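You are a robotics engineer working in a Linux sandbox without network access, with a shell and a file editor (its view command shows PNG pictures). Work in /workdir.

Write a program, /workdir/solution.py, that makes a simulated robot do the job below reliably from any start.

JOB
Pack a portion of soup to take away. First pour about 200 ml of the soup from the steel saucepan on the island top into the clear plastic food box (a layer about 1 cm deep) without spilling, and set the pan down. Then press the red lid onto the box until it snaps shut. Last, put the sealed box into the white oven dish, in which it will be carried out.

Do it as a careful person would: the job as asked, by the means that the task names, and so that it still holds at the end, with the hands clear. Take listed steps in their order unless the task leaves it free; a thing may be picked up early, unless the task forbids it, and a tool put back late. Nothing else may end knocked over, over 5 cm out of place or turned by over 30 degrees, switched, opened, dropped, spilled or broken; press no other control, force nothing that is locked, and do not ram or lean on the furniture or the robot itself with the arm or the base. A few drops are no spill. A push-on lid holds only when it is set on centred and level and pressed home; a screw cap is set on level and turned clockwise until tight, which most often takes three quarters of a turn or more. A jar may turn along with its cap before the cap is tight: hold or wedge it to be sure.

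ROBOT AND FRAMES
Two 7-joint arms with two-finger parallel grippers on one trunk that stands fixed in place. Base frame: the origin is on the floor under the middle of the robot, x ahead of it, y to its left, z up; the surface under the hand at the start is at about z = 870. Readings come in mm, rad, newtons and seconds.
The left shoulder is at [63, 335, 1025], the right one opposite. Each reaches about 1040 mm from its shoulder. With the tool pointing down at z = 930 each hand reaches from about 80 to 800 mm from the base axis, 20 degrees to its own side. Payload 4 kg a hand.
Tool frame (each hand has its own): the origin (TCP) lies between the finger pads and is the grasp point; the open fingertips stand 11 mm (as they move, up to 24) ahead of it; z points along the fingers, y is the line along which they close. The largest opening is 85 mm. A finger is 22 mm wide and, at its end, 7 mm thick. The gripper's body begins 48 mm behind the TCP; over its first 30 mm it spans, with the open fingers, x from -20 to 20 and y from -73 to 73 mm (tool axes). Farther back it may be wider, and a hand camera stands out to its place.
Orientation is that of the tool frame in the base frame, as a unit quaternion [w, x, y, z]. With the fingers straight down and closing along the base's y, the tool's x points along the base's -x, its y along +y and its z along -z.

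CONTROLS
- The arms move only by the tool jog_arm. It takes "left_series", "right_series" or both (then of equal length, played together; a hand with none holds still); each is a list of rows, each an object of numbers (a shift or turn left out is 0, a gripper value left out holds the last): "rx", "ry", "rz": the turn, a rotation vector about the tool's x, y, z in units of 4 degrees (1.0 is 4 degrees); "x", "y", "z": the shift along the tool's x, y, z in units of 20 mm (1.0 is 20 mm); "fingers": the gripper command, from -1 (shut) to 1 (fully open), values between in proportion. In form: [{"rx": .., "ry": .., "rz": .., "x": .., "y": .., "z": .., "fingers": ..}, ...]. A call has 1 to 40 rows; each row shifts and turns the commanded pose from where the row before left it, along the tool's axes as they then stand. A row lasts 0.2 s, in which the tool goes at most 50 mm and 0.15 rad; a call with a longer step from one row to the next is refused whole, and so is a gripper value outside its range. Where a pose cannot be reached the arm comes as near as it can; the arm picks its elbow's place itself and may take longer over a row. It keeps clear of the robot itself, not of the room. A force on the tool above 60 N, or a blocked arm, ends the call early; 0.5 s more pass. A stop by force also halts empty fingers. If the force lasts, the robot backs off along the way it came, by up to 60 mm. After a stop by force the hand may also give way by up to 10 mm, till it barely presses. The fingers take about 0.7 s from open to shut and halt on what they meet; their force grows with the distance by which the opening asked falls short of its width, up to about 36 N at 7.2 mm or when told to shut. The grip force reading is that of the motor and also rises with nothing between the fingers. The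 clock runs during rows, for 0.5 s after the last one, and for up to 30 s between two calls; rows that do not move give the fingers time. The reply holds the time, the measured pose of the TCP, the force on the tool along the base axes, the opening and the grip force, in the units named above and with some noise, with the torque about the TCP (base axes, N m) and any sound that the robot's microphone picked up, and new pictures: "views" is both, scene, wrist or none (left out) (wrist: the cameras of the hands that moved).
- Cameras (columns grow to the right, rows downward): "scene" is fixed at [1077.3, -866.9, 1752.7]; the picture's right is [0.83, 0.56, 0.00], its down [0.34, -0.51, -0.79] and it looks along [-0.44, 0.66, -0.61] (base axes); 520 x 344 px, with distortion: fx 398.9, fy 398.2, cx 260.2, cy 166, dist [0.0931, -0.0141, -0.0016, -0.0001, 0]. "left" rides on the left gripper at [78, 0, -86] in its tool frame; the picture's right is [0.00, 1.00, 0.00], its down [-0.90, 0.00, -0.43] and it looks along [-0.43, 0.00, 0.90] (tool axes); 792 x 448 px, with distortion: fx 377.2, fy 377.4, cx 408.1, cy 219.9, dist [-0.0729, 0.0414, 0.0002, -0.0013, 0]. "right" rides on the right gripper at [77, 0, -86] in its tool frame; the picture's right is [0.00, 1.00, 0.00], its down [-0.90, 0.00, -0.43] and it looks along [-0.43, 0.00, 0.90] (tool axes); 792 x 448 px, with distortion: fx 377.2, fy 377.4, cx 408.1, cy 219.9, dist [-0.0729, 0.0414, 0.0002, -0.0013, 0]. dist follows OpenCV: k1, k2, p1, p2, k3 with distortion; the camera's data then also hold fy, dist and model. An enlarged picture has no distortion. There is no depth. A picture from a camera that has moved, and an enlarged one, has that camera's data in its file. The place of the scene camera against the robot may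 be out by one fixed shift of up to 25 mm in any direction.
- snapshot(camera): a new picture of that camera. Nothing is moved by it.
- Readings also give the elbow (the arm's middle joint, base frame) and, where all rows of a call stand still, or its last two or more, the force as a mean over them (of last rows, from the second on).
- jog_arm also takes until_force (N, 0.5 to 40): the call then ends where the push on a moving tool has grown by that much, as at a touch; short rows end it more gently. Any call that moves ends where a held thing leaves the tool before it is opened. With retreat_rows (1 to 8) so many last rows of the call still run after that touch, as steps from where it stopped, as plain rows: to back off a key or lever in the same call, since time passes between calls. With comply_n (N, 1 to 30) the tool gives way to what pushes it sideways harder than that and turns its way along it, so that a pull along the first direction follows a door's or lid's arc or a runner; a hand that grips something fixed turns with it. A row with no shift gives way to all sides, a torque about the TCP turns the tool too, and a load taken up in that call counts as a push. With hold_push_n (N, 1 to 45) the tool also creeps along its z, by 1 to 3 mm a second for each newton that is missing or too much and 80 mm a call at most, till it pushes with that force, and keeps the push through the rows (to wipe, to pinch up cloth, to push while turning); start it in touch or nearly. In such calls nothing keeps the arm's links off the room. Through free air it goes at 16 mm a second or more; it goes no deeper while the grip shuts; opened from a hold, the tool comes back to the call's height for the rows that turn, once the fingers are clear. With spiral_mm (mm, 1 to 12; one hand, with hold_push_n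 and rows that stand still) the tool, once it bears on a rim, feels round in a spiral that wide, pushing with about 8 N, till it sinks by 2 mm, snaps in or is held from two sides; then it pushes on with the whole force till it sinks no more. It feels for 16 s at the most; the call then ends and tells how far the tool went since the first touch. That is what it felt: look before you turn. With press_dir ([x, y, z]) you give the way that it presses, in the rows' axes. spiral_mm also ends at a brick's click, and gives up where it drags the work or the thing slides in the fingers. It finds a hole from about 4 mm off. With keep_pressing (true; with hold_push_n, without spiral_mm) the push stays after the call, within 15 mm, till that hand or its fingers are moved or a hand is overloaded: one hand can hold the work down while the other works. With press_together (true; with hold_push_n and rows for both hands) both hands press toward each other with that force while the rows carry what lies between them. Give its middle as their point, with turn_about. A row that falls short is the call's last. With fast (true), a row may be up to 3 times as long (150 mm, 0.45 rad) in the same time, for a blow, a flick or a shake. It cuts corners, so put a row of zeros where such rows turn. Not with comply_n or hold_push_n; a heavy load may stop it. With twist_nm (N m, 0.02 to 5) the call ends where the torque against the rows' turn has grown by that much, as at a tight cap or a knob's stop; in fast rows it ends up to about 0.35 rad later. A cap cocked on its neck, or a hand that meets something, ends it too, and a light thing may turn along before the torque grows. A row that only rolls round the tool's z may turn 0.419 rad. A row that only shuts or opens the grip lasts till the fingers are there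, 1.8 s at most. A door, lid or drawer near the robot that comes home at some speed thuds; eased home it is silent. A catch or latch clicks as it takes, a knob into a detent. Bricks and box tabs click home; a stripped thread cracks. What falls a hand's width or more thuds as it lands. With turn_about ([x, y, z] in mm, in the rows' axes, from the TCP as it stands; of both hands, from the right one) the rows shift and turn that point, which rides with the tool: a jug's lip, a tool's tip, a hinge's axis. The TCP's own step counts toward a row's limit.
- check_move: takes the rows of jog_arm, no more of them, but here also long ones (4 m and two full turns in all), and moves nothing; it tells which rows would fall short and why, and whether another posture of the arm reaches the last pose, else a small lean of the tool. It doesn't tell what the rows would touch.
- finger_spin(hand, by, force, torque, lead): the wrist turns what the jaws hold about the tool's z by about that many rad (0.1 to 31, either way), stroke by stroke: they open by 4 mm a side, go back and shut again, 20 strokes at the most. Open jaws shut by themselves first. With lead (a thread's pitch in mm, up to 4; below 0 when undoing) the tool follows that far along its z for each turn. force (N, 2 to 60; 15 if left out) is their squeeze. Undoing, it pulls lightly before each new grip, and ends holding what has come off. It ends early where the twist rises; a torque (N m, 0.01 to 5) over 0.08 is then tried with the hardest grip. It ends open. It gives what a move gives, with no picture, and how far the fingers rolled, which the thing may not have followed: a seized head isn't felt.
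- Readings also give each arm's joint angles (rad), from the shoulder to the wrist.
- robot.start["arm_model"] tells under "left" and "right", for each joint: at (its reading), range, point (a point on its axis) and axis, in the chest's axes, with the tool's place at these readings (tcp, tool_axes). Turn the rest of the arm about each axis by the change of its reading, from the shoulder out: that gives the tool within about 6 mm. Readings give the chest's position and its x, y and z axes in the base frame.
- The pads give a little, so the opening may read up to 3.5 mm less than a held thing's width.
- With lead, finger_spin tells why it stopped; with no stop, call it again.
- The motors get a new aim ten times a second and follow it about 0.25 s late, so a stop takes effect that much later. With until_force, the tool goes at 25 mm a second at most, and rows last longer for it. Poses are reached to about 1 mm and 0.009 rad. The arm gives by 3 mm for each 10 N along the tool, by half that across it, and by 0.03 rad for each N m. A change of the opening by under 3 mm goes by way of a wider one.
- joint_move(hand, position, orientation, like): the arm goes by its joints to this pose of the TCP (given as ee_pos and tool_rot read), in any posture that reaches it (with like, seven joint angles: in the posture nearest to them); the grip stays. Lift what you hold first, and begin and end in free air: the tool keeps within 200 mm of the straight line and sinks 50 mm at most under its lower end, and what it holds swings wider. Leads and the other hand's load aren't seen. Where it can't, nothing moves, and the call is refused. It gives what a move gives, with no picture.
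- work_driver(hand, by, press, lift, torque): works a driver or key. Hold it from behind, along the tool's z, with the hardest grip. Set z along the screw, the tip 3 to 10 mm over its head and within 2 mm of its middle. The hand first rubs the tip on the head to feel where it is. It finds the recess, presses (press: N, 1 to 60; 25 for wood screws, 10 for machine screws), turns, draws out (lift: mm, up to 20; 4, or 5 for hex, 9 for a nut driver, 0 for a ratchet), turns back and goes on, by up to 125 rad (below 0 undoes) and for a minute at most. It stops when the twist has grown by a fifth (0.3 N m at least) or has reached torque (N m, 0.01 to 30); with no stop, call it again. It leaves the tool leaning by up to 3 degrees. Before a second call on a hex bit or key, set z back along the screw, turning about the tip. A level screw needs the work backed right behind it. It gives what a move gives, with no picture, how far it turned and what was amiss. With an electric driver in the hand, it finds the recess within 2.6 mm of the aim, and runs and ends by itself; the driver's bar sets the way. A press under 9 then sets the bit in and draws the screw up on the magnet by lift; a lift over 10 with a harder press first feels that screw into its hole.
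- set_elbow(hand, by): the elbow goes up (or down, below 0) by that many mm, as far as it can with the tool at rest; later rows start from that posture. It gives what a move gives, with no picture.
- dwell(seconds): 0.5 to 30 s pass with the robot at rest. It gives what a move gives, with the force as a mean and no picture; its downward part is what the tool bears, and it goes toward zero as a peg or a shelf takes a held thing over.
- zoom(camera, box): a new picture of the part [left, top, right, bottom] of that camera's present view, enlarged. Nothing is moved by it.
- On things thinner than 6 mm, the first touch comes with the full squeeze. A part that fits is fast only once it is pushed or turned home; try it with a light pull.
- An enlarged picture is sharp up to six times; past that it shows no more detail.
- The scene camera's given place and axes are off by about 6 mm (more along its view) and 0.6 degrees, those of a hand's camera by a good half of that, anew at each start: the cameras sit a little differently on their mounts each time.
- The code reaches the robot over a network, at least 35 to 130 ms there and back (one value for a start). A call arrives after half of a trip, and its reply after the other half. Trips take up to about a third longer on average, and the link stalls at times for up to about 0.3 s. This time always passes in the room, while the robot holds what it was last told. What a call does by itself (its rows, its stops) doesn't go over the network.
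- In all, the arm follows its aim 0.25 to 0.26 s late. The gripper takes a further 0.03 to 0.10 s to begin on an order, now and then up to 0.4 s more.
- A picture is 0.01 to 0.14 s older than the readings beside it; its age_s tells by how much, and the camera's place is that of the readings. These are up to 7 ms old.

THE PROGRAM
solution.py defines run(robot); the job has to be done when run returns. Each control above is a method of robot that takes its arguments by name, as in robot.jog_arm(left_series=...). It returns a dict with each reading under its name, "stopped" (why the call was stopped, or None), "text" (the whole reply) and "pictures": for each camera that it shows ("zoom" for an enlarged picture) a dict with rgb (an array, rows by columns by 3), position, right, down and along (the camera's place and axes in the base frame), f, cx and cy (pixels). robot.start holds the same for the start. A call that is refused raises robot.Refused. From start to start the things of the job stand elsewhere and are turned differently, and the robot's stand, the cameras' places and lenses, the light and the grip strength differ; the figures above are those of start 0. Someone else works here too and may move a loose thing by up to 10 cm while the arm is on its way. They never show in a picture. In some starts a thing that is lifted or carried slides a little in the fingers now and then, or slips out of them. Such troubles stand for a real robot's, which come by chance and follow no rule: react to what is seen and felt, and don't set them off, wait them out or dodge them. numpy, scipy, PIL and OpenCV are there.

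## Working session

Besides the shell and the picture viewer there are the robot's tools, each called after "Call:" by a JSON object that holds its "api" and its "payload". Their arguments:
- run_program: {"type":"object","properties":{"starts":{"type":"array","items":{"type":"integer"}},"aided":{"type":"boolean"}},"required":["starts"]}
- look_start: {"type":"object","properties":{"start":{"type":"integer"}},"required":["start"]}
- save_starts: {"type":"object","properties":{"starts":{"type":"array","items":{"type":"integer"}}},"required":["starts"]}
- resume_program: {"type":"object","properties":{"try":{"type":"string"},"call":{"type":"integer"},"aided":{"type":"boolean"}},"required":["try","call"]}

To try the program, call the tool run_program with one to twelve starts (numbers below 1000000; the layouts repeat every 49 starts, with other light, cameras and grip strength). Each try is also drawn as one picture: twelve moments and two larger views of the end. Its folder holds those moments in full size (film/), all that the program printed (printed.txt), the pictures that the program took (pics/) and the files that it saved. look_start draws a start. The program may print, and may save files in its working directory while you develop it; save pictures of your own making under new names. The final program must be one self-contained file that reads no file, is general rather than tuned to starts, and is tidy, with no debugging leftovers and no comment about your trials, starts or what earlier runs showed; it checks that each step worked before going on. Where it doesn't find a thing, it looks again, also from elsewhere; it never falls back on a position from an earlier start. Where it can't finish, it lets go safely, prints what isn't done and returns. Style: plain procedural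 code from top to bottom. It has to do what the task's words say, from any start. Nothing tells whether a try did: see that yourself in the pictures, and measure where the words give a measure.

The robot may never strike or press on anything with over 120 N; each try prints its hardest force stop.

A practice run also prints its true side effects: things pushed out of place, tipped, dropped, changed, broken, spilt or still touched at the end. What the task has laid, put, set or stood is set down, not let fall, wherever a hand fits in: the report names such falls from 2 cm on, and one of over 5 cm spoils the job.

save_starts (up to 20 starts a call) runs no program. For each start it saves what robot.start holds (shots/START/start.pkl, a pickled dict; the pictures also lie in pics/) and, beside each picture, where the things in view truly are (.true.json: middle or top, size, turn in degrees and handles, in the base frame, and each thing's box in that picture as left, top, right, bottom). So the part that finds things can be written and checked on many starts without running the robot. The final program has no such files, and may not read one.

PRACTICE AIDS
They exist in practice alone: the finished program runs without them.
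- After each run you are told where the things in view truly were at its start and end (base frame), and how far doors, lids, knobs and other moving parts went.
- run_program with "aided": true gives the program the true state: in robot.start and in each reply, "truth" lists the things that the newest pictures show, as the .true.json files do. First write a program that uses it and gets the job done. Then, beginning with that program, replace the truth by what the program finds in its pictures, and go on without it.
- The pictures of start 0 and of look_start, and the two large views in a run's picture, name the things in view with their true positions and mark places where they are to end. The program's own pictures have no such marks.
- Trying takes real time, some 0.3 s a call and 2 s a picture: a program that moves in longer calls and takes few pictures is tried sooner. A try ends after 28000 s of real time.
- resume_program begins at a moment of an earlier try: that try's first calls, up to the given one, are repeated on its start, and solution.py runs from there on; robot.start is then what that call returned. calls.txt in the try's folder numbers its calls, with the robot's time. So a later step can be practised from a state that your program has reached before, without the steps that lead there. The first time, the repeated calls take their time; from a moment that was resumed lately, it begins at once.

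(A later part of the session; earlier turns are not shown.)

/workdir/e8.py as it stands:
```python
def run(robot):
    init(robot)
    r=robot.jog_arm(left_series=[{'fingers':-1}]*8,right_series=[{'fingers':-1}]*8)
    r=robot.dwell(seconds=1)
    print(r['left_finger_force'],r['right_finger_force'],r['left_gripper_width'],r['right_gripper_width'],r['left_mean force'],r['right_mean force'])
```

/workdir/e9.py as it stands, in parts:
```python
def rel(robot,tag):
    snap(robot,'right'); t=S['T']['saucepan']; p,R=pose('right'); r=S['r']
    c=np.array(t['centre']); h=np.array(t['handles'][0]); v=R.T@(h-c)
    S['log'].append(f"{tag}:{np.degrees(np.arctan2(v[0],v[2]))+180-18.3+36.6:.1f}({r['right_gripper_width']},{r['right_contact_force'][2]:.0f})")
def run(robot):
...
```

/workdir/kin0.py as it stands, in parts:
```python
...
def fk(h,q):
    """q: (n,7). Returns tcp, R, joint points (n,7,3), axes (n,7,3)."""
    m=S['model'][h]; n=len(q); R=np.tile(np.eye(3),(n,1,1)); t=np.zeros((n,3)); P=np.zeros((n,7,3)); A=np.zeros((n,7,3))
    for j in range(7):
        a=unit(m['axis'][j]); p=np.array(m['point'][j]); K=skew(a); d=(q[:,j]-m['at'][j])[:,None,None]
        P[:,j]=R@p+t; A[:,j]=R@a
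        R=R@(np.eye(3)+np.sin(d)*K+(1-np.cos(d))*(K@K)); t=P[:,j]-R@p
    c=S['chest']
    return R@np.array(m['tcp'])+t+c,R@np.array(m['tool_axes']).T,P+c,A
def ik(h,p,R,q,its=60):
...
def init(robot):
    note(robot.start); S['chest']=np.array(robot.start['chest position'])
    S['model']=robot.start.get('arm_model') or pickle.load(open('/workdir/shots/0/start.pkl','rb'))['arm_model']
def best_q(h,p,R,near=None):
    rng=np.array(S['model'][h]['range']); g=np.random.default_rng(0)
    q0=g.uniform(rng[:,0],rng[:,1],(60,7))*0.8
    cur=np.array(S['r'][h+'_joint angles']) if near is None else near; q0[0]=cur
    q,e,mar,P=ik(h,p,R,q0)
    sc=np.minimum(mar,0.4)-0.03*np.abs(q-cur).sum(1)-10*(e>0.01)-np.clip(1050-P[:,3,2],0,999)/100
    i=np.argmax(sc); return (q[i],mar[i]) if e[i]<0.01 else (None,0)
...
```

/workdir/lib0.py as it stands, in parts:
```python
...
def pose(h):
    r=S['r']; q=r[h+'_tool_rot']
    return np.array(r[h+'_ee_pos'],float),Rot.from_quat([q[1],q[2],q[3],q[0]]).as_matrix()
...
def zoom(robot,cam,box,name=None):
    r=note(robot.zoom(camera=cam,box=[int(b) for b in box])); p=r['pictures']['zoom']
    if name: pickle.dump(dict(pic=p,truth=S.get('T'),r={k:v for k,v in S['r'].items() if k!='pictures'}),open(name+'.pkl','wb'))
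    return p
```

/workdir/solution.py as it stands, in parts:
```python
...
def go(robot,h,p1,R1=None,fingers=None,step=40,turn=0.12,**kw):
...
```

```bash
cd /workdir
mkdir -p src; cat > src/core.py <<'EOF'
"""Pours a portion of soup into the food box, snaps the lid on and puts the box into the oven dish.

Lengths are in mm, forces in N and turns in degrees, but joint angles in rad. A pose is a 4x4
matrix. The pose of a thing lies in the middle of its underside, with x along its long side;
the pan's x points from the handle to the lip.
"""
import cv2
import numpy as np
from scipy.optimize import least_squares
from scipy.spatial.transform import Rotation

TABLE = 870.0
HANDS = ("left", "right")
OTHER = {"left": "right", "right": "left"}
UP = np.array([0.0, 0.0, 1.0])
DOWN = np.diag([-1.0, 1.0, -1.0, 1.0])    # fingers straight down, closing along y
NOW = {}                                  # the latest readings
inv = np.linalg.inv
norm = np.linalg.norm


# ---------------------------------------------------------------- poses

def shift(x=0.0, y=0.0, z=0.0):
    pose = np.eye(4)
    pose[:3, 3] = x, y, z
    return pose


def turn(x=0.0, y=0.0, z=0.0):
    pose = np.eye(4)
    pose[:3, :3] = Rotation.from_rotvec(np.radians([x, y, z])).as_matrix()
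    return pose


def standing(x, y, yaw, height=0.0):
    return shift(x, y, TABLE + height) @ turn(z=yaw)


def bearing(vector):
    return np.degrees(np.arctan2(vector[1], vector[0]))


def yaw_of(pose):
    return bearing(pose[:3, 0])


def wrap(angle, period=360.0):
    return (angle + period / 2) % period - period / 2


def place(pose, points):
    return np.asarray(points, float) @ pose[:3, :3].T + pose[:3, 3]


def rotation_between(a, b):
    return Rotation.from_matrix(a[:3, :3].T @ b[:3, :3]).as_rotvec(degrees=True)


def distance(a, b):
    return norm(a[:3, 3] - b[:3, 3])


def alike(a, b, length, angle):
    return distance(a, b) < length and norm(rotation_between(a, b)) < angle


def glide(a, b, steps):
    """Evenly spaced poses that lead from a (left out) to b."""
    way, rotation = b[:3, 3] - a[:3, 3], rotation_between(a, b)
    return [shift(*way * k / steps) @ a @ turn(*rotation * k / steps) for k in range(1, steps + 1)]


# ---------------------------------------------------------------- reach

def shoulder(hand):
    return np.add(NOW["arm_model"][hand]["point"][1], NOW["chest position"])


def forward(hand, joints):
    """Tool position and axes, and the joints' points and axes, for rows of joint angles."""
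    model = NOW["arm_model"][hand]
    axes = np.tile(np.eye(3), (len(joints), 1, 1))
    origin = np.tile(NOW["chest position"], (len(joints), 1))
    points, hinges = [], []
    for axis, point, angle in zip(model["axis"], np.array(model["point"]), (joints - model["at"]).T):
        axis = np.array(axis) / norm(axis)
        points.append(axes @ point + origin)
        hinges.append(axes @ axis)
        cross, angle = np.cross(np.eye(3), axis), angle[:, None, None]
        axes = axes @ (np.eye(3) + np.sin(angle) * cross + (1 - np.cos(angle)) * (cross @ cross))
        origin = points[-1] - axes @ point
    return (axes @ model["tcp"] + origin, axes @ np.transpose(model["tool_axes"]),
            np.stack(points, 1), np.stack(hinges, 1))


def inverse(hand, poses, joints, rounds):
    """Joint angles for the poses, and how much ease is left in each posture (below 0: out of reach)."""
    low, high = np.transpose(NOW["arm_model"][hand]["range"])
    for k in range(rounds):
        tool, axes, points, hinges = forward(hand, joints)
        twist = Rotation.from_matrix(poses[:, :3, :3] @ axes.transpose(0, 2, 1)).as_rotvec()
        error = np.hstack([(poses[:, :3, 3] - tool) / 300, twist])[..., None]
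        effect = np.concatenate([np.cross(hinges, tool[:, None] - points) / 300, hinges], 2)
        jacobian = effect.transpose(0, 2, 1)
        margin = np.minimum(joints - low, high - joints)
        relax = 0.15 * np.sign((low + high) / 2 - joints) * np.clip(0.6 - margin, 0, 1) * (k < rounds - 5)
        step = relax + (effect @ np.linalg.solve(jacobian @ effect + 0.002 * np.eye(6),
                                                 error - jacobian @ relax[..., None]))[..., 0]
        joints = np.clip(joints + step / np.maximum(1, 2 * np.abs(step).max(1, keepdims=True)), low, high)
    elbow, wrist = points[:, 3], points[:, 5]
    post = (shoulder("left") + shoulder("right"))[:2] / 2
    room = np.min([elbow[:, 2] - TABLE - 150, wrist[:, 2] - TABLE - 110, norm(elbow[:, :2] - post, axis=1) - 130,
                   norm(wrist[:, :2] - post, axis=1) - 170, norm(tool[:, :2] - post, axis=1) - 190], axis=0)
    ease = np.minimum(margin.min(1), room / 100)
    return joints, np.where(norm(error[..., 0], axis=1) < 0.01, ease, -1.0)


def rate_paths(hand, paths, joints=None):
    """A score for each path of tool poses, and the posture to begin it in. Below 0 it cannot be followed.

    With joints given, the paths are followed from that posture.
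    """
    paths, present = np.array(paths), np.array(NOW[hand + "_joint angles"])
    if joints is None:
        seeds = np.array([[0, 0.4, 0, 1.5, roll, bend, spin] for spin in (-2, 0, 2)
                          for roll, bend in ((0, 1.2), (0, -0.8), (1.5, 1.0), (-1.5, 1.0))])
        seeds = np.tile(np.vstack([seeds, present]), (len(paths), 1, 1))
        tool = forward(hand, seeds[0, :1])[0][0]
        wrists = paths[:, 0, :3, 3] - 300 * paths[:, 0, :3, 2] - shoulder(hand)
        seeds[:, :-1, 0] = np.radians(wrap(bearing(tool - shoulder(hand)) - bearing(wrists.T)))[:, None]
    else:
        seeds = np.tile(joints, (len(paths), 1, 1))
    chains = np.repeat(paths, seeds.shape[1], axis=0)
    first, ease = inverse(hand, chains[:, 0], seeds.reshape(-1, 7), 30)
    joints = first.copy()
    for k in range(1, paths.shape[1]):
        alive = ease > 0
        if alive.any():
            joints[alive], left = inverse(hand, chains[alive, k], joints[alive], 12)
            ease[alive] = np.minimum(ease[alive], left)
    score = np.where(ease > 0.08, 1 + 2 * np.minimum(ease, 0.4) - 0.025 * np.abs(first - present).sum(1), -np.inf)
    score, first = score.reshape(len(paths), -1), first.reshape(len(paths), -1, 7)
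    return score.max(1), first[np.arange(len(paths)), score.argmax(1)]


def best_path(hands, paths, costs, joints=None):
    """The hand, number and first posture of the best path, or None where none can be followed."""
    best, top = None, -np.inf
    for hand in hands:
        scores, postures = rate_paths(hand, paths, joints)
        scores = scores - np.asarray(costs)
        if scores.max() > top:
            best, top = (hand, int(scores.argmax()), postures[scores.argmax()]), scores.max()
    return best


# ---------------------------------------------------------------- motion

def note(reply):
    NOW.update(reply)
    return reply


def tool_pose(hand):
    w, x, y, z = NOW[hand + "_tool_rot"]
    pose = shift(*NOW[hand + "_ee_pos"])
    pose[:3, :3] = Rotation.from_quat([x, y, z, w]).as_matrix()
    return pose


def opening(hand):
    return NOW[hand + "_gripper_width"]


def rows_along(start, poses, step, angle):
    rows = []
    for goal in poses:
        steps = int(max(distance(start, goal) / step, norm(rotation_between(start, goal)) / angle)) + 1
        for pose in glide(start, goal, steps):
            values = [*(inv(start) @ pose)[:3, 3] / 20, *rotation_between(start, pose) / 4]
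            rows.append(dict(zip(("x", "y", "z", "rx", "ry", "rz"), map(float, values))))
            start = pose
    return rows


def move(robot, hand, poses, step=35.0, angle=6.0, start=None, rest=1, **options):
    """Moves the tool through the poses, by at most step and angle a row. True if nothing stopped it."""
    rows = rows_along(tool_pose(hand) if start is None else start, poses, step, angle) + [{}] * rest
    for first in range(0, len(rows), 40):
        if note(robot.jog_arm(**{hand + "_series": rows[first:first + 40]}, **options))["stopped"]:
            return False
    return True


def rise(robot, hand, height):
    """Takes the tool straight up to that height over the table, if it is lower."""
    pose = tool_pose(hand)
    if pose[2, 3] < TABLE + height - 5:
        move(robot, hand, [shift(z=TABLE + height - pose[2, 3]) @ pose], rest=0)


def touch_down(robot, hand, depth, force):
    """Lowers the tool till the push on it has grown by that force. True if it did."""
    goal = shift(z=-depth) @ tool_pose(hand)
    return not move(robot, hand, [goal], step=2.0, rest=0, until_force=float(force))


def set_fingers(robot, hand, width):
    note(robot.jog_arm(**{hand + "_series": [{"fingers": width / 42.5 - 1}]}))
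    return opening(hand)


def load(robot, hand, seconds):
    """The weight that the hand bears."""
    return -note(robot.dwell(seconds=seconds))[hand + "_mean force"][2]


def swing(robot, hand, pose, joints=None):
    """Takes an empty hand through free air to a pose high over the table. True if it got there."""
    rise(robot, hand, 200)
    if joints is None:
        found = best_path([hand], [[pose]], [0])
        if found is None:
            return False
        joints = found[2]
    x, y, z, w = Rotation.from_matrix(pose[:3, :3]).as_quat().tolist()
    try:
        note(robot.joint_move(hand=hand, position=pose[:3, 3].tolist(), orientation=[w, x, y, z], like=joints.tolist()))
    except robot.Refused:
        return False
    return alike(tool_pose(hand), pose, 15, 5)


def park(robot, hand):
    """Puts a hand aside, where it hides nothing and is out of the other's way."""
    x, y, _ = shoulder(hand)
    pose = shift(x + 200, y + np.sign(y) * 260, TABLE + 330) @ turn(z=180) @ DOWN
    return alike(tool_pose(hand), pose, 30, 10) or swing(robot, hand, pose)
EOF
python3 - <<'EOF'
import pickle,numpy as np
s=pickle.load(open('/workdir/shots/0/start.pkl','rb'))
print(s.keys()); m=s['arm_model']['right']
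for k in m: print(k,m[k])
import json,glob
for f in ['runs/016_start2/pics/023_zoom','runs/019_start2/pics/018_zoom']:
    import cv2; print(cv2.imread('/workdir/'+f+'.png').shape, json.load(open('/workdir/'+f+'.json')))
P=[];
for i in range(49):
    s=pickle.load(open(f'/workdir/shots/{i}/start.pkl','rb')); p=s['pictures']['scene']; P.append([*p['position'],*p['along'],p['f'],*p['rgb'].shape[:2]])
P=np.array(P); np.set_printoptions(precision=2,suppress=True); print(np.delete(P,16,0).min(0),np.delete(P,16,0).max(0),P[16])
EOF
```

```text
dict_keys(['stopped', 'text', 'time', 'left_ee_pos', 'left_tool_rot', 'left_contact_force', 'left_torque', 'left_gripper_width', 'left_finger_force', 'left_joint angles', 'left_elbow', 'right_ee_pos', 'right_tool_rot', 'right_contact_force', 'right_torque', 'right_gripper_width', 'right_finger_force', 'right_joint angles', 'right_elbow', 'chest position', 'chest axes', 'pictures', 'arm_model'])
at [-0.58748, 0.25237, -1.16082, 1.41564, 0.23126, 1.62141, 2.59216]
range [[-3.05433, 3.05433], [-2.19911, 2.19911], [-3.05433, 3.05433], [0.03491, 2.53073], [-3.05433, 3.05433], [-2.04204, 2.04204], [-3.05433, 3.05433]]
point [[60.0, -330.0, -128.4], [57.0, -334.5, 0.0], [97.2, -368.9, 203.7], [137.6, -392.8, 408.9], [311.9, -278.8, 421.0], [402.0, -223.4, 426.5], [402.0, -223.2, 259.0]]
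axis [[0.0, 0.0, 1.0], [0.5543, 0.8323, 0.0], [-0.2078, 0.1384, -0.9683], [-0.5182, 0.824, 0.229], [-0.8518, -0.5214, -0.0513], [-0.5221, 0.8529, 0.0001], [-0.0005, -0.0004, 1.0]]
slides [False, False, False, False, False, False, False]
tcp [402.1, -223.2, 117.0]
tool_axes [[-1.0, 0.0002, -0.0005], [0.0002, 1.0, 0.0004], [0.0005, 0.0004, -1.0]][ WARN:0@0.010] global loadsave.cpp:275 findDecoder imread_('/workdir/runs/016_start2/pics/023_zoom.png'): can't open/read file: check file path/integrity
Traceback (most recent call last):
  File "<stdin>", line 7, in <module>
AttributeError: 'NoneType' object has no attribute 'shape'
```

```bash
cd /workdir; python3 - <<'EOF'
import pickle,numpy as np, json,glob,cv2
for f in [glob.glob('runs/014_start0/pics/*zoom.png')[0][:-4],'runs/019_start2/pics/018_zoom']:
    print(cv2.imread(f+'.png').shape, json.load(open(f+'.json')))
P=[];
for i in range(49):
    s=pickle.load(open(f'/workdir/shots/{i}/start.pkl','rb')); p=s['pictures']['scene']; P.append([*p['position'],*p['along'],p['f'],*p['rgb'].shape[:2]])
P=np.array(P); np.set_printoptions(precision=2,suppress=True); print(np.delete(P,16,0).min(0),np.delete(P,16,0).max(0),P[16])
print({k:(v if k!='rgb' else v.dtype) for k,v in p.items()})
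print(set(tuple(pickle.load(open(f'shots/{i}/start.pkl','rb'))['pictures']['left']['rgb'].shape) for i in range(49)))
print([np.round(pickle.load(open(f'shots/{i}/start.pkl','rb'))['pictures']['left']['f']) for i in range(49)])
EOF
```

```text
(347, 520, 3) {'position': [1077.3, -866.9, 1752.7], 'right': [0.8297, 0.5582, 0.0], 'down': [0.3398, -0.5051, -0.7934], 'along': [-0.4428, 0.6583, -0.6087], 'f': 1735.3, 'cx': 753.9, 'cy': -82.1, 'age_s': 0.096}
(447, 792, 3) {'position': [382.0, -382.7, 1064.0], 'right': [0.9592, 0.2137, 0.1853], 'down': [0.2656, -0.456, -0.8495], 'along': [-0.097, 0.864, -0.4941], 'f': 729.1, 'cx': 395.2, 'cy': 223.4, 'age_s': 0.111}
[ 577.8  -977.4  1573.2    -0.8    -0.72   -0.9   246.6   344.    520.  ] [1828.    709.8  2165.4     0.04    0.83   -0.47  467.8   344.    520.  ] [1225.7   803.9  1857.7    -0.7    -0.19   -0.69  415.7   344.    520.  ]
{'position': array([1024.8, -642.3, 1886.3]), 'right': array([0.69, 0.72, 0.  ]), 'down': array([ 0.59, -0.56, -0.58]), 'along': array([-0.42,  0.4 , -0.81]), 'f': 327.1, 'cx': 260.2, 'cy': 166.0, 'fy': 326.6, 'dist': array([ 0.09, -0.01, -0.  , -0.  ,  0.  ]), 'model': 'radial', 'age_s': 0.023, 'rgb': dtype('uint8')}
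{(448, 792, 3)}
[np.float64(377.0), np.float64(377.0), np.float64(377.0), np.float64(377.0), np.float64(377.0), np.float64(377.0), np.float64(377.0), np.float64(377.0), np.float64(377.0), np.float64(377.0), np.float64(377.0), np.float64(377.0), np.float64(377.0), np.float64(377.0), np.float64(377.0), np.float64(377.0), np.float64(377.0), np.float64(377.0), np.float64(377.0), np.float64(377.0), np.float64(377.0), np.float64(377.0), np.float64(377.0), np.float64(377.0), np.float64(377.0), np.float64(377.0), np.float64(377.0), np.float64(377.0), np.float64(377.0), np.float64(377.0), np.float64(377.0), np.float64(377.0), np.float64(377.0), np.float64(377.0), np.float64(377.0), np.float64(377.0), np.float64(377.0), np.float64(377.0), np.float64(377.0), np.float64(377.0), np.float64(377.0), np.float64(377.0), np.float64(377.0), np.float64(377.0), np.float64(377.0), np.float64(377.0), np.float64(377.0), np.float64(377.0), np.float64(377.0)]
```

```bash
cd /workdir; cat > src/job.py <<'EOF'


# ---------------------------------------------------------------- looking about

def by_nearness(pose):
    return sorted(HANDS, key=lambda hand: norm(shoulder(hand) - pose[:3, 3]))


def take_view(robot, hand, thing, azimuths, elevations, reach):
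    """Aims a hand's camera at a thing. Azimuths and elevations are listed from best to worst."""
    target = shift(*thing[:2, 3], TABLE + 50)
    poses, costs = [], []
    for i, azimuth in enumerate(azimuths):
        for j, elevation in enumerate(elevations):
            for roll in (-90, 90):
                camera = target @ turn(z=azimuth) @ turn(y=90 - elevation) @ shift(z=reach) @ turn(x=180) @ turn(z=roll)
                poses.append([camera @ inv(NOW["mounts"][hand])])
                costs.append(0.04 * i + 0.2 * j)
    scores, postures = rate_paths(hand, poses)
    for k in np.argsort(np.array(costs) - scores)[:5]:
        if scores[k] > 0 and swing(robot, hand, poses[k][0], postures[k]):
            return True
    return False


def view_from_above(robot, hand, thing):
    inward = bearing(shoulder(hand) - thing[:3, 3])
    return take_view(robot, hand, thing, inward + np.array([0, 30, -30, 60, -60, 90, -90]), (80, 65, 50), 400)


def view_from_side(robot, hand, thing, azimuth):
    return take_view(robot, hand, thing, azimuth + np.array([0, 25, -25, 50, -50, 75, -75, 100, -100]), (45, 55), 460)


def find(robot, name):
    """The pose of a thing: picked out in a wide view, then measured from close above."""
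    for hand in HANDS:
        park(robot, hand)
    for camera, guess in search(robot, name):
        hand = by_nearness(guess)[0]
        if view_from_above(robot, hand, guess):
            pose = measure(robot, hand, name, guess)
            if pose is not None:
                return pose
    raise RuntimeError(f"the {name} was not found")


def close_in(robot, hand, name, pose, grasp, heights, joints):
    """Brings the hand down over its grasp on a thing, looking at each height. None if the thing has gone."""
    if not swing(robot, hand, shift(z=heights[0]) @ pose @ grasp, joints):
        return None
    for height in heights:
        if not move(robot, hand, [shift(z=height) @ pose @ grasp]):
            return None
        seen = measure(robot, hand, name, pose)
        if seen is None or not alike(seen, pose, 25, 12):
            return None
        pose = seen
    return pose


# ---------------------------------------------------------------- pouring

def pan_grasp():
    """The hand slants down over the handle, so that the back of the hand bears on the handle's tail."""
    pitch = PITCH()
    height = 92 - 80 * np.sin(np.radians(pitch)) + 55 * np.cos(np.radians(pitch))
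    return shift(-118, 0, height) @ turn(y=pitch - 90) @ turn(z=180) @ DOWN


def tipped(spot, heading, tilt, clearance):
    """The pan tipped forward, with its lip over a spot and its lowest edge that high over the table."""
    height = clearance + PAN_HEIGHT * np.cos(np.radians(tilt))
    return standing(*spot, heading, height) @ turn(y=tilt) @ shift(-PAN_RADIUS, 0, -PAN_HEIGHT)


def lip_of(pan):
    return place(pan, [PAN_RADIUS, 0, PAN_HEIGHT])[:2]


def over_box(box, heading, tilt, short=15):
    return tipped(place(standing(*box[:2, 3], heading), [-short, 0, 0])[:2], heading, tilt, POUR_CLEARANCE)


def pour_route(pan, box, heading):
    """Poses of the pan from its place to its steepest tilt over the box."""
    raised = tipped(lip_of(pan), yaw_of(pan), CARRY_TILT, POUR_CLEARANCE)
    return [pan, raised, *glide(raised, over_box(box, heading, CARRY_TILT), 4),
            over_box(box, heading, 35), over_box(box, heading, 56)]


def plan_pour(pan, box):
    """The hand, how far the pan must first be turned on the table, the heading to pour in and the posture."""
    for twists in ([0], np.arange(-160, 161, 20)):
        options, paths, costs = [], [], []
        for twist in twists:
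            turned = pan @ turn(z=twist)
            for heading in yaw_of(turned) + np.arange(-100, 101, 25):
                route = [shift(z=130) @ turned] + pour_route(turned, box, heading)
                options.append((twist, heading))
                paths.append([pose @ pan_grasp() for pose in route])
                sideways = abs(wrap(heading - bearing(box[:3, 3] - pan[:3, 3])))
                costs.append(abs(twist) / 500 + abs(wrap(heading - yaw_of(turned))) / 700 + sideways / 500)
        for hand in by_nearness(pan):
            scores, postures = rate_paths(hand, paths)
            best = int(np.argmax(scores - costs))
            if scores[best] > (1.2 if len(twists) == 1 else 0):
                return hand, *options[best], postures[best]
    raise RuntimeError("the pan cannot be brought to the box")


def turn_pan(robot, hand, pan, twist):
    """Pinches the pan's rim and turns the pan where it stands."""
    grasps = [turn(z=angle) @ shift(PAN_RADIUS - 2, 0, PAN_HEIGHT) @ turn(z=side) @ DOWN
              for angle in range(-120, 121, 30) for side in (-90, 90)]
    paths = [[shift(z=130) @ pan @ grasp] + [pan @ turn(z=twist * k / 5) @ grasp for k in range(6)] for grasp in grasps]
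    found = best_path([hand], paths, np.zeros(len(paths)))
    if found is None:
        raise RuntimeError("the pan cannot be turned")
    grasp = grasps[found[1]]
    set_fingers(robot, hand, 45)
    pan = close_in(robot, hand, "pan", pan, grasp, (130,), found[2])
    if pan is None:
        return
    if move(robot, hand, [shift(z=30) @ pan @ grasp], until_force=10.0) and not touch_down(robot, hand, 30, 4):
        if set_fingers(robot, hand, 0) > 0.3:
            start = tool_pose(hand)
            axis = shift(*pan[:3, 3])
            steps = int(abs(twist) / 4) + 1
            move(robot, hand, [axis @ turn(z=twist * k / steps) @ inv(axis) @ start for k in range(1, steps + 1)])
    set_fingers(robot, hand, 45)
    rise(robot, hand, 200)


def holds_pan(hand):
    return opening(hand) > 8 and NOW[hand + "_contact_force"][2] < -3


def carry_pan(robot, hand, hold, poses, step=15.0):
    """Moves the pan through the poses and returns how it then lies in the hand, or None if it has left it."""
    move(robot, hand, [pose @ inv(hold) for pose in poses], step=step, angle=2.5, rest=2)
    return pan_in_hand(robot, hand, hold) if holds_pan(hand) else None


def lift_pan(robot, hand, pan):
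    """Grips the handle and lifts. Returns how the pan lies in the hand, or None."""
    grasp = pan @ pan_grasp()
    move(robot, hand, [shift(z=14) @ grasp], step=20)
    if not touch_down(robot, hand, 30, 2) or tool_pose(hand)[2, 3] > grasp[2, 3] + 9:
        return None
    if not 12 < set_fingers(robot, hand, 0) < 32:
        return None
    hold = pan_in_hand(robot, hand, inv(tool_pose(hand)) @ pan)
    return hold is not None and carry_pan(robot, hand, hold, [tipped(lip_of(pan), yaw_of(pan), 4, 50)], step=6)


def set_pan_down(robot, hand, hold, home):
    """Brings the pan back to its place, stands it on the table and lets go."""
    above = tipped(lip_of(home), yaw_of(home), CARRY_TILT, POUR_CLEARANCE)
    for poses in (glide(tool_pose(hand) @ hold, above, 8), [tipped(lip_of(home), yaw_of(home), 1, 25)]):
        hold = carry_pan(robot, hand, hold, poses)
        if hold is None:
            break
    else:
        touch_down(robot, hand, 60, load(robot, hand, 1) - 1.5)
    set_fingers(robot, hand, 55)
    rise(robot, hand, 220)


def dose(robot, hand, hold, box, heading, record):
    """Tips the pan over the box till it has lost the portion's weight. Returns how it then lies in the hand."""
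    record.setdefault("full", load(robot, hand, 8))
    tilt = 32.0
    for _ in range(5):
        record["poured"] = record["full"] - load(robot, hand, 6)
        if record["poured"] > PORTION - 0.2:
            break
        poured = record["poured"]
        while poured < PORTION - 0.12 and tilt < 62:
            move(robot, hand, [over_box(box, heading, tilt) @ inv(hold)], angle=2.5, rest=6)
            weight, before = -NOW.get(hand + "_mean force", NOW[hand + "_contact_force"])[2], hold
            hold = pan_in_hand(robot, hand, hold) if holds_pan(hand) else None
            if hold is None:
                return None
            poured = record["full"] - weight
            DBG(f"tilt {tilt:.1f} poured {poured:.2f} t {NOW['time']:.1f}")
            if not alike(hold, before, 8, 2):
                break
            tilt += np.clip(PORTION - poured - 0.3, 0.2, 1.5)
        hold = carry_pan(robot, hand, hold, glide(tool_pose(hand) @ hold, over_box(box, heading, WEIGH_TILT), 6))
        if hold is None:
            return None
        tilt -= 3
    return hold


def pour_soup(robot):
    record = {"poured": 0.0}
    for _ in range(8):
        box, pan = find(robot, "box"), find(robot, "pan")
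        hand, twist, heading, joints = plan_pour(pan, box)
        DBG(f"plan {hand} twist {twist} heading {heading:.0f} pan yaw {yaw_of(pan):.0f} {joints.round(2)}")
        helper = OTHER[hand]
        if twist:
            turn_pan(robot, hand, pan, twist)
            continue
        if not view_from_side(robot, helper, box, heading):
            raise RuntimeError("the box cannot be watched")
        set_fingers(robot, hand, 60)
        pan = close_in(robot, hand, "pan", pan, pan_grasp(), (130, 50), joints)
        if pan is None:
            continue
        hold = lift_pan(robot, hand, pan)
        if hold is None or hold is False:
            set_fingers(robot, hand, 60)
            continue
        hold = carry_pan(robot, hand, hold, pour_route(pan, box, heading)[1:6])
        for _ in range(4):
            seen = None if hold is None else measure(robot, helper, "box", box)
            if seen is None:
                break
            box = seen
            if alike(tool_pose(hand) @ hold, over_box(box, heading, WEIGH_TILT), 10, 3):
                hold = dose(robot, hand, hold, box, heading, record)
                DBG(f"dosed {record}")
                break
            hold = carry_pan(robot, hand, hold, [over_box(box, heading, WEIGH_TILT)])
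        if hold is None:
            set_fingers(robot, hand, 60)
        else:
            set_pan_down(robot, hand, hold, pan)
        if record["poured"] > PORTION - 0.2:
            return
    raise RuntimeError("the portion could not be poured")


# ---------------------------------------------------------------- the lid

def ridge_grasp(side, flip, lean=0.0):
    """A pinch on the middle of the lid's ridge. Side 0 and 180 are the long sides; the hand leans along the ridge."""
    half = LID_SIZE[1] / 2 if side % 180 == 0 else LID_SIZE[0] / 2
    ahead = 22 * np.cos(np.radians(lean)) + 9 * abs(np.sin(np.radians(lean)))
    lowest = 9 * np.sign(lean) * np.cos(np.radians(lean)) - 22 * np.sin(np.radians(lean))
    return (turn(z=side) @ shift(0, half - 6.3, LID_PANEL) @ turn(z=flip)
            @ shift(-lowest * LEANFIX(lean), 0, ahead + 1.5) @ turn(y=lean) @ DOWN)


def pinch_ridge(robot, hand, grasp):
    if not move(robot, hand, [shift(z=9) @ grasp], step=20) or not touch_down(robot, hand, 16, 1.5):
        return False
    return 9 < set_fingers(robot, hand, 0) < 15


def hooked(seat, side, out, tilt, up=1.0):
    """The lid over its seat with one corner low, on the side away from the hand, and drawn out past the box."""
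    corner = shift(*np.array([82, -72, 8]) * ([1, 1, 1] if side == 0 else [-1, -1, 1]))
    sign = 1 if side == 0 else -1
    return seat @ shift(sign * out, -sign * out, up) @ corner @ turn(sign * tilt, sign * tilt) @ inv(corner)


def put_lid_on(robot):
    box, lid = find(robot, "box"), find(robot, "lid")
    options, paths, costs = [], [], []
    for side in (0, 180):
        for flip in (0, 180):
            for half_turn in (0, 180):
                for lean in (0, 20, -20):
                    seat, grasp = box @ shift(z=LID_SEAT) @ turn(z=half_turn), ridge_grasp(side, flip, lean)
                    route = [shift(z=150) @ lid, lid, *glide(shift(z=100) @ lid, shift(z=60) @ seat, 4), seat]
                    options.append((side, half_turn, grasp))
                    paths.append([pose @ grasp for pose in route])
                    costs.append(abs(lean) / 40 + abs(wrap(yaw_of(seat) - yaw_of(lid))) / 900)
    found = best_path(by_nearness(lid)[:1], paths, costs)
    if found is None:
        raise RuntimeError("the lid cannot be brought to the box")
    hand, (side, half_turn, grasp) = found[0], options[found[1]]
    DBG(f"lid plan {hand} {side} {half_turn} {found[1]}")
    helper = OTHER[hand]
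    seat = box @ shift(z=LID_SEAT) @ turn(z=half_turn)
    view_from_side(robot, helper, box, bearing(shoulder(helper) - box[:3, 3]))
    set_fingers(robot, hand, 34)
    lid = close_in(robot, hand, "lid", lid, grasp, (150, 70), found[2])
    if lid is None or not pinch_ridge(robot, hand, lid @ grasp):
        return False
    raised = standing(*lid[:2, 3], yaw_of(lid), 95)
    move(robot, hand, [pose @ grasp for pose in [raised, *glide(raised, shift(z=70) @ seat, 6)]], step=20, angle=5)
    if opening(hand) < 8:
        return False
    box = measure(robot, helper, "box", box)
    seat = box @ shift(z=LID_SEAT) @ turn(z=half_turn)
    move(robot, hand, [hooked(seat, side, 7, 4.5, 18) @ grasp], step=15, rest=3)
    measure(robot, helper, "lid", tool_pose(hand) @ inv(grasp))
    route = [hooked(seat, side, 7, 4.5), hooked(seat, side, -7, 4.5),
             *[hooked(seat, side, -7 - k, 4.5 - 0.75 * k) for k in range(1, 7)]]
    move(robot, hand, [pose @ grasp for pose in route], step=3)
    touch_down(robot, hand, 8, 2.5)
    lid = tool_pose(hand) @ inv(grasp)
    DBG(f"lid height {lid[2, 3] - TABLE:.1f}")
    set_fingers(robot, hand, 34)
    rise(robot, hand, 125)
    return press_lid(robot, hand, lid)


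def press_lid(robot, hand, lid):
    """Presses the middle of the lid with shut fingers. True if it snapped home."""
    set_fingers(robot, hand, 0)
    pose = tool_pose(hand)
    pose[:3, 3] = place(lid, [0, 0, LID_PANEL + 8]) - 24 * pose[:3, 2]
    move(robot, hand, [shift(z=20) @ pose, pose])
    touch_down(robot, hand, 16, 2)
    DBG(f"press from {tool_pose(hand)[2, 3]:.1f}")
    snapped = False
    for _ in range(8):
        reply = note(robot.jog_arm(**{hand + "_series": rows_along(pose, [shift(z=-2.9) @ pose], 3, 1) + [{}]}))
        snapped = "snap" in reply["text"]
        if snapped or reply[hand + "_contact_force"][2] > 35:
            break
    DBG(f"pressed to {tool_pose(hand)[2, 3]:.1f} snapped {snapped} F {reply[hand + '_contact_force']}")
    rise(robot, hand, 200)
    return snapped


def seal_box(robot):
    for _ in range(5):
        if put_lid_on(robot):
            return
    raise RuntimeError("the lid did not snap shut")


# ---------------------------------------------------------------- into the dish

def box_route(lid, goal):
    raised = shift(z=BOX_CARRY) @ lid
    return [raised, *glide(raised, shift(z=raised[2, 3] - goal[2, 3]) @ goal, 4), goal]


def put_box_in_dish(robot):
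    lid, dish = find(robot, "sealed box"), find(robot, "dish")
    for leans in ([0], [15, -15, 30, -30], [40, -40, 50, -50, 60, -60]):
        options, paths, costs = [], [], []
        for lean in leans:
            for side in (0, 180):
                for flip in (0, 180):
                    for quarter in (0, 90, 180, 270):
                        for along in (-30, 0, 30):
                            grasp = ridge_grasp(side, flip, lean)
                            inside = shift(along, 0, DISH_FLOOR + LID_SEAT) @ turn(z=quarter)
                            options.append((grasp, inside, lean))
                            paths.append([pose @ grasp for pose in [shift(z=130) @ lid, lid, *box_route(lid, dish @ inside)]])
                            costs.append(abs(lean) / 60 + abs(along) / 200 + (quarter % 180) / 900
                                         + abs(wrap(yaw_of(dish @ inside) - yaw_of(lid))) / 900)
        found = best_path(HANDS, paths, costs)
        if found is not None:
            break
    else:
        raise RuntimeError("the dish is out of reach")
    hand, (grasp, inside, lean) = found[0], options[found[1]]
    DBG(f"box plan {hand} lean {lean} {inside[0, 3]} {yaw_of(inside):.0f}")
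    park(robot, OTHER[hand])
    set_fingers(robot, hand, 34)
    lid = close_in(robot, hand, "sealed box", lid, grasp, (130, 60), found[2])
    if lid is None or not pinch_ridge(robot, hand, lid @ grasp):
        return False
    route = box_route(lid, dish @ inside)
    move(robot, hand, [route[0] @ grasp], step=8)
    DBG(f"box load {load(robot, hand, 2):.2f} {NOW[hand + '_torque']}")
    measure(robot, hand, "sealed box", route[0])
    move(robot, hand, [pose @ grasp for pose in route[1:-1]], step=15, angle=3)
    if opening(hand) < 8:
        return False
    measure(robot, "scene", "sealed box", route[-2])
    measure(robot, "scene", "dish", dish)
    move(robot, hand, [shift(z=20) @ route[-1] @ grasp], step=10)
    touch_down(robot, hand, 35, 3.5)
    DBG(f"box down at {(tool_pose(hand) @ inv(grasp))[2, 3] - TABLE - LID_SEAT:.1f}")
    set_fingers(robot, hand, 30)
    rise(robot, hand, 200)
    return True


def pack_box(robot):
    for _ in range(5):
        if put_box_in_dish(robot):
            return
    raise RuntimeError("the box could not be put into the dish")


def run(robot):
    note(robot.start)
    NOW["mounts"] = {hand: inv(tool_pose(hand)) @ camera_pose(robot.start["pictures"][hand]) for hand in HANDS}
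    steps = [(pour_soup, "pouring the soup"), (seal_box, "sealing the box"), (pack_box, "putting the box into the dish")]
    for number, (step, _) in enumerate(steps):
        try:
            step(robot)
        except (RuntimeError, robot.Refused) as trouble:
            print(f"Not done: {', '.join(name for _, name in steps[number:])} ({trouble}).")
            break
    for hand in HANDS:
        park(robot, hand)
EOF
cat > src/see0.py <<'EOF'

PAN_RADIUS, PAN_HEIGHT = 89.0, 97.0
LID_SIZE = (185.0, 165.0)
LID_PANEL = 13.2
LID_SEAT = 52.0
DISH_FLOOR = 5.0
POUR_CLEARANCE = 80.0
CARRY_TILT = 12.0
WEIGH_TILT = 24.0
PORTION = 2.06
BOX_CARRY = 85.0
def camera_pose(picture):
    pose = shift(*picture["position"])
    pose[:3, :3] = np.column_stack([picture["right"], picture["down"], picture["along"]])
    return pose
def PITCH(): return 51
def LEANFIX(lean): return 1
EOF
cat > src/aid0.py <<'EOF'

import pickle
LOG=[]
np.set_printoptions(precision=1, suppress=True, linewidth=200)
def DBG(s): print(f"{NOW['time']:.0f}s",s)
TN={'pan':'saucepan','box':'food box','lid':'lid','dish':'oven dish','sealed box':'lid'}
TRUTH={}
def grab(robot,camera,tag,guess=None):
    r=robot.snapshot(camera=camera)
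    for t in r.get('truth') or []: TRUTH[t['name']]=t
    LOG.append(dict(tag=tag,camera=camera,pic=r['pictures'][camera],truth=dict(TRUTH),seen=[t['name'] for t in r.get('truth') or []],guess=guess,now={k:v for k,v in NOW.items() if k not in('pictures','truth','text')}))
    pickle.dump(LOG[-1],open(f'log{len(LOG):03d}.pkl','wb'))
def true_pose(name,near=None):
    t=TRUTH[TN[name]]; c=np.array(t['centre'])
    if name=='pan':
        v=np.array(t['handles'][0])-c; u=v[:2]/norm(v[:2]); yaw=bearing(-u)
        if t['tilt']<1: yaw=t['yaw']+180; tilt=0
        else: tilt=np.degrees(np.arctan2(v[2],norm(v[:2])))-18.2
        return shift(*c)@turn(z=yaw)@turn(y=tilt)@shift(83,0,-48.5)
    yaw=t['yaw']+180
    if near is not None: yaw=yaw_of(near)+wrap(yaw-yaw_of(near),180)
    if name in('lid','sealed box'):
        tilt=turn(y=-3.7 if abs(wrap(yaw-t['yaw']))>90 else 3.7) if c[2]<890 and t['tilt']>2 else np.eye(4)
        return shift(*c)@turn(z=yaw)@tilt@shift(z=-8.5)
    return standing(c[0],c[1],yaw)
def search(robot,name):
    grab(robot,'scene','search '+name)
    yield 'scene',true_pose(name)
def measure(robot,camera,name,guess):
    grab(robot,camera,'measure '+name,guess)
    if name=='sealed box': DBG(f"   sealed box tilt {TRUTH['lid']['tilt']} off {true_pose(name,guess)[:3,3]-guess[:3,3]}")
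    return true_pose(name,guess)
def pan_in_hand(robot,hand,hold):
    grab(robot,hand,'hold',hold)
    h=inv(tool_pose(hand))@true_pose('pan')
    a=np.degrees(np.arctan2(h[0,0],h[2,0]))
    if abs(a-NOW.get('rel',0))>1.2: DBG(f"   rel pitch {a:.1f} w {opening(hand)} g {NOW[hand+'_finger_force']}"); NOW['rel']=a
    return h
EOF
cat > build.sh <<'EOF'
#!/bin/bash
cd /workdir; f=""; for n in "$@"; do f="$f src/$n.py"; done; cat $f > solution.py; python3 -m py_compile solution.py
EOF
chmod +x build.sh; ./build.sh core see0 aid0 job
cat > plantest.py <<'EOF'
import sys,time,json,pickle
exec(open('solution.py').read())
for i in range(49):
    s=pickle.load(open(f'shots/{i}/start.pkl','rb')); note(s)
    for t in json.load(open(f'shots/{i}/pics/000_scene.true.json'))['things']: TRUTH[t['name']]=t
    pan,box=true_pose('pan'),true_pose('box'); t0=time.time()
    try:
        hand,tw,hd,q=plan_pour(pan,box); print(i,hand,'yaw',round(wrap(yaw_of(pan))),'twist',tw,'heading',round(wrap(hd)),q.round(1),round(time.time()-t0,1))
    except RuntimeError as e: print(i,e)
EOF
python3 plantest.py
```

```text
0 right yaw 46 twist 20 heading 116 [-0.6  0.5  0.3  1.4 -0.8  1.6  2.1] 2.7
1 right yaw 115 twist -40 heading 100 [ 1.6 -0.9  1.7  1.3  0.2  1.6  1.5] 2.4
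2 right yaw -2 twist 40 heading 113 [ 1.3 -0.6  2.2  1.5 -0.2  1.3  1.7] 2.4
3 left yaw -90 twist 0 heading -115 [ 0.6  0.7 -0.4  1.  -0.3  1.   0.9] 0.8
4 right yaw -86 twist 160 heading 124 [-1.   0.8 -1.   1.1 -0.   1.4  1.5] 3.3
5 right yaw 114 twist -40 heading 99 [-1.3  0.7 -0.9  1.3 -0.1  1.5  1.8] 2.4
6 right yaw -154 twist -120 heading 111 [-1.   0.7 -0.1  1.1 -0.4  1.9  2.3] 2.5
7 right yaw -173 twist -140 heading 122 [-0.6  0.5  0.9  1.5 -0.9  1.8  2.3] 2.5
8 right yaw -18 twist 0 heading -43 [ 0.2  0.1  0.1  1.9  0.5  0.6 -0.8] 0.5
9 right yaw 44 twist 0 heading 94 [-0.5  0.5  0.7  1.5 -0.9  1.6  2.1] 0.4
10 right yaw 126 twist -20 heading 106 [-0.6  0.7 -0.1  0.9 -0.4  1.9  2.3] 2.5
11 right yaw 118 twist -60 heading 83 [-0.4  0.4  0.9  1.6 -0.8  1.8  2.4] 2.3
12 left yaw 71 twist -160 heading -114 [ 0.3  0.7 -0.5  1.1 -0.2  0.9  0.9] 4.8
13 left yaw -85 twist 0 heading -110 [ 1.   0.5  0.1  1.3 -0.6  0.8  1. ] 0.8
14 right yaw 144 twist -40 heading 104 [-0.6  0.6  0.   1.2 -0.4  1.9  2.4] 2.8
15 right yaw 82 twist 0 heading 107 [-1.1  0.8 -0.6  1.  -0.2  1.8  2. ] 0.5
16 left yaw 24 twist 0 heading 99 [ 1.   0.3  0.6  1.7  0.5  0.8 -1.1] 0.6
17 left yaw 97 twist -120 heading 27 [ 1.1  0.7 -0.3  1.1  0.8  1.  -1.1] 4.4
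18 right yaw -34 twist 40 heading 106 [ 0.2  0.3  1.4  1.9 -1.1  1.3  1.8] 3.0
19 right yaw 83 twist 0 heading 108 [ 0.1  0.3  0.8  1.8 -0.7  1.6  2.3] 0.4
20 right yaw 47 twist 0 heading 97 [-0.2  0.5  1.   1.6 -1.   1.6  2.1] 0.5
21 the pan cannot be brought to the box
22 the pan cannot be brought to the box
23 right yaw 74 twist 0 heading 74 [ 1.5 -0.8  2.1  1.1  0.1  1.8  1.9] 0.3
24 right yaw -8 twist 0 heading 92 [ 0.2 -0.   0.4  2.1  0.   0.4 -0. ] 0.3
25 right yaw -168 twist -140 heading 52 [ 1.6 -1.   2.   0.7  0.2  1.8  1.6] 2.9
26 right yaw 175 twist -80 heading 120 [-0.6  0.6 -0.2  1.1 -0.5  1.7  2.1] 2.5
27 right yaw 152 twist -60 heading 117 [-0.4  0.5  0.3  1.3 -0.7  1.8  2.3] 2.2
28 left yaw -149 twist 40 heading -109 [ 0.6  0.7  0.1  1.  -0.7  1.3  1.5] 4.2
29 right yaw -43 twist 40 heading 97 [ 0.3  0.2  1.5  2.  -1.   1.   1.6] 3.2
30 right yaw 117 twist -20 heading 97 [-0.6  0.7 -0.   0.9 -0.5  1.9  2.2] 2.1
31 right yaw 161 twist -100 heading 111 [-0.5  0.5  0.9  1.6 -0.8  1.8  2.5] 2.6
32 right yaw -177 twist -100 heading 108 [-0.4  0.6  0.3  1.2 -0.7  1.8  2.2] 2.9
33 left yaw 152 twist 100 heading -108 [ 0.9  0.8  0.1  0.8 -0.7  1.2  1.2] 3.5
34 the pan cannot be brought to the box
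35 the pan cannot be brought to the box
36 right yaw 77 twist -20 heading 107 [-0.5  0.7  0.6  1.1 -1.   1.8  2. ] 2.4
37 right yaw -134 twist 40 heading -44 [ 0.3  0.6 -0.4  1.3  0.7  1.8 -2.3] 2.3
38 left yaw 90 twist -160 heading -95 [ 0.9  0.2  0.2  1.8 -0.6  0.6  0.9] 3.9
39 right yaw 175 twist -80 heading 95 [ 1.8 -0.7  2.2  1.3 -0.   1.8  2. ] 2.4
40 right yaw 71 twist 0 heading 121 [-0.4  0.7  0.4  1.  -0.9  1.7  1.9] 2.9
41 right yaw 62 twist 0 heading 112 [-0.4  0.4  0.6  1.6 -0.8  1.6  2.2] 0.4
42 right yaw -16 twist 0 heading 84 [ 0.1 -0.  -0.1  2.   0.6  0.6 -0.9] 0.4
43 right yaw -159 twist -120 heading 106 [-1.   0.6 -0.1  1.3 -0.4  1.8  2.3] 2.5
44 left yaw -101 twist 0 heading -126 [ 0.7  0.8 -0.6  1.  -0.1  1.   0.8] 0.6
45 the pan cannot be brought to the box
46 right yaw 9 twist 0 heading 109 [ 1.  -0.3  1.6  2.  -0.3  0.7  1. ] 0.3
47 right yaw 58 twist 0 heading 108 [-0.2  0.4  0.6  1.6 -0.9  1.5  2. ] 0.5
48 right yaw 162 twist -120 heading 117 [-0.6  0.7  0.7  1.1 -1.1  1.7  1.9] 2.3
```

```bash
cd /workdir; sed -i 's/over_box(box, heading, 56)\]/over_box(box, heading, 51)]/; s/np.arange(-100, 101, 25)/np.arange(-140, 141, 20)/' src/job.py; ./build.sh core see0 aid0 job; python3 plantest.py | awk '{printf "%s %s %s %s %s | ", $1,$2,$4,$6,$8} NR%5==0{print ""}'
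```

```text
0 right 46 0 86 | 1 right 115 -40 95 | 2 right -2 60 98 | 3 left -90 0 -90 | 4 right -86 0 54 | 
5 right 114 -40 94 | 6 right -154 -120 86 | 7 right -173 -140 107 | 8 right -18 0 102 | 9 right 44 0 104 | 
10 right 126 -40 86 | 11 right 118 -40 58 | 12 right 71 0 91 | 13 left -85 0 -125 | 14 right 144 -60 84 | 
15 right 82 0 82 | 16 left 24 0 84 | 17 right 97 0 97 | 18 right -34 40 106 | 19 right 83 0 103 | 
20 right 47 0 107 | 21 the cannot brought the | 22 the cannot brought the | 23 right 74 0 74 | 24 right -8 0 112 | 
25 right -168 -140 72 | 26 right 175 -80 95 | 27 right 152 -60 92 | 28 right -149 -100 91 | 29 right -43 80 97 | 
30 right 117 -40 97 | 31 right 161 -100 81 | 32 right -177 -100 83 | 33 right 152 -80 72 | 34 right 87 -20 87 | 
35 right 2 20 62 | 36 right 77 -20 97 | 37 right -134 80 86 | 38 left 90 160 -90 | 39 right 175 -80 95 | 
40 right 71 0 111 | 41 right 62 0 102 | 42 right -16 0 124 | 43 right -159 -140 121 | 44 left -101 0 -121 | 
45 the cannot brought the | 46 right 9 0 109 | 47 right 58 0 98 | 48 right 162 -120 122 | 
```

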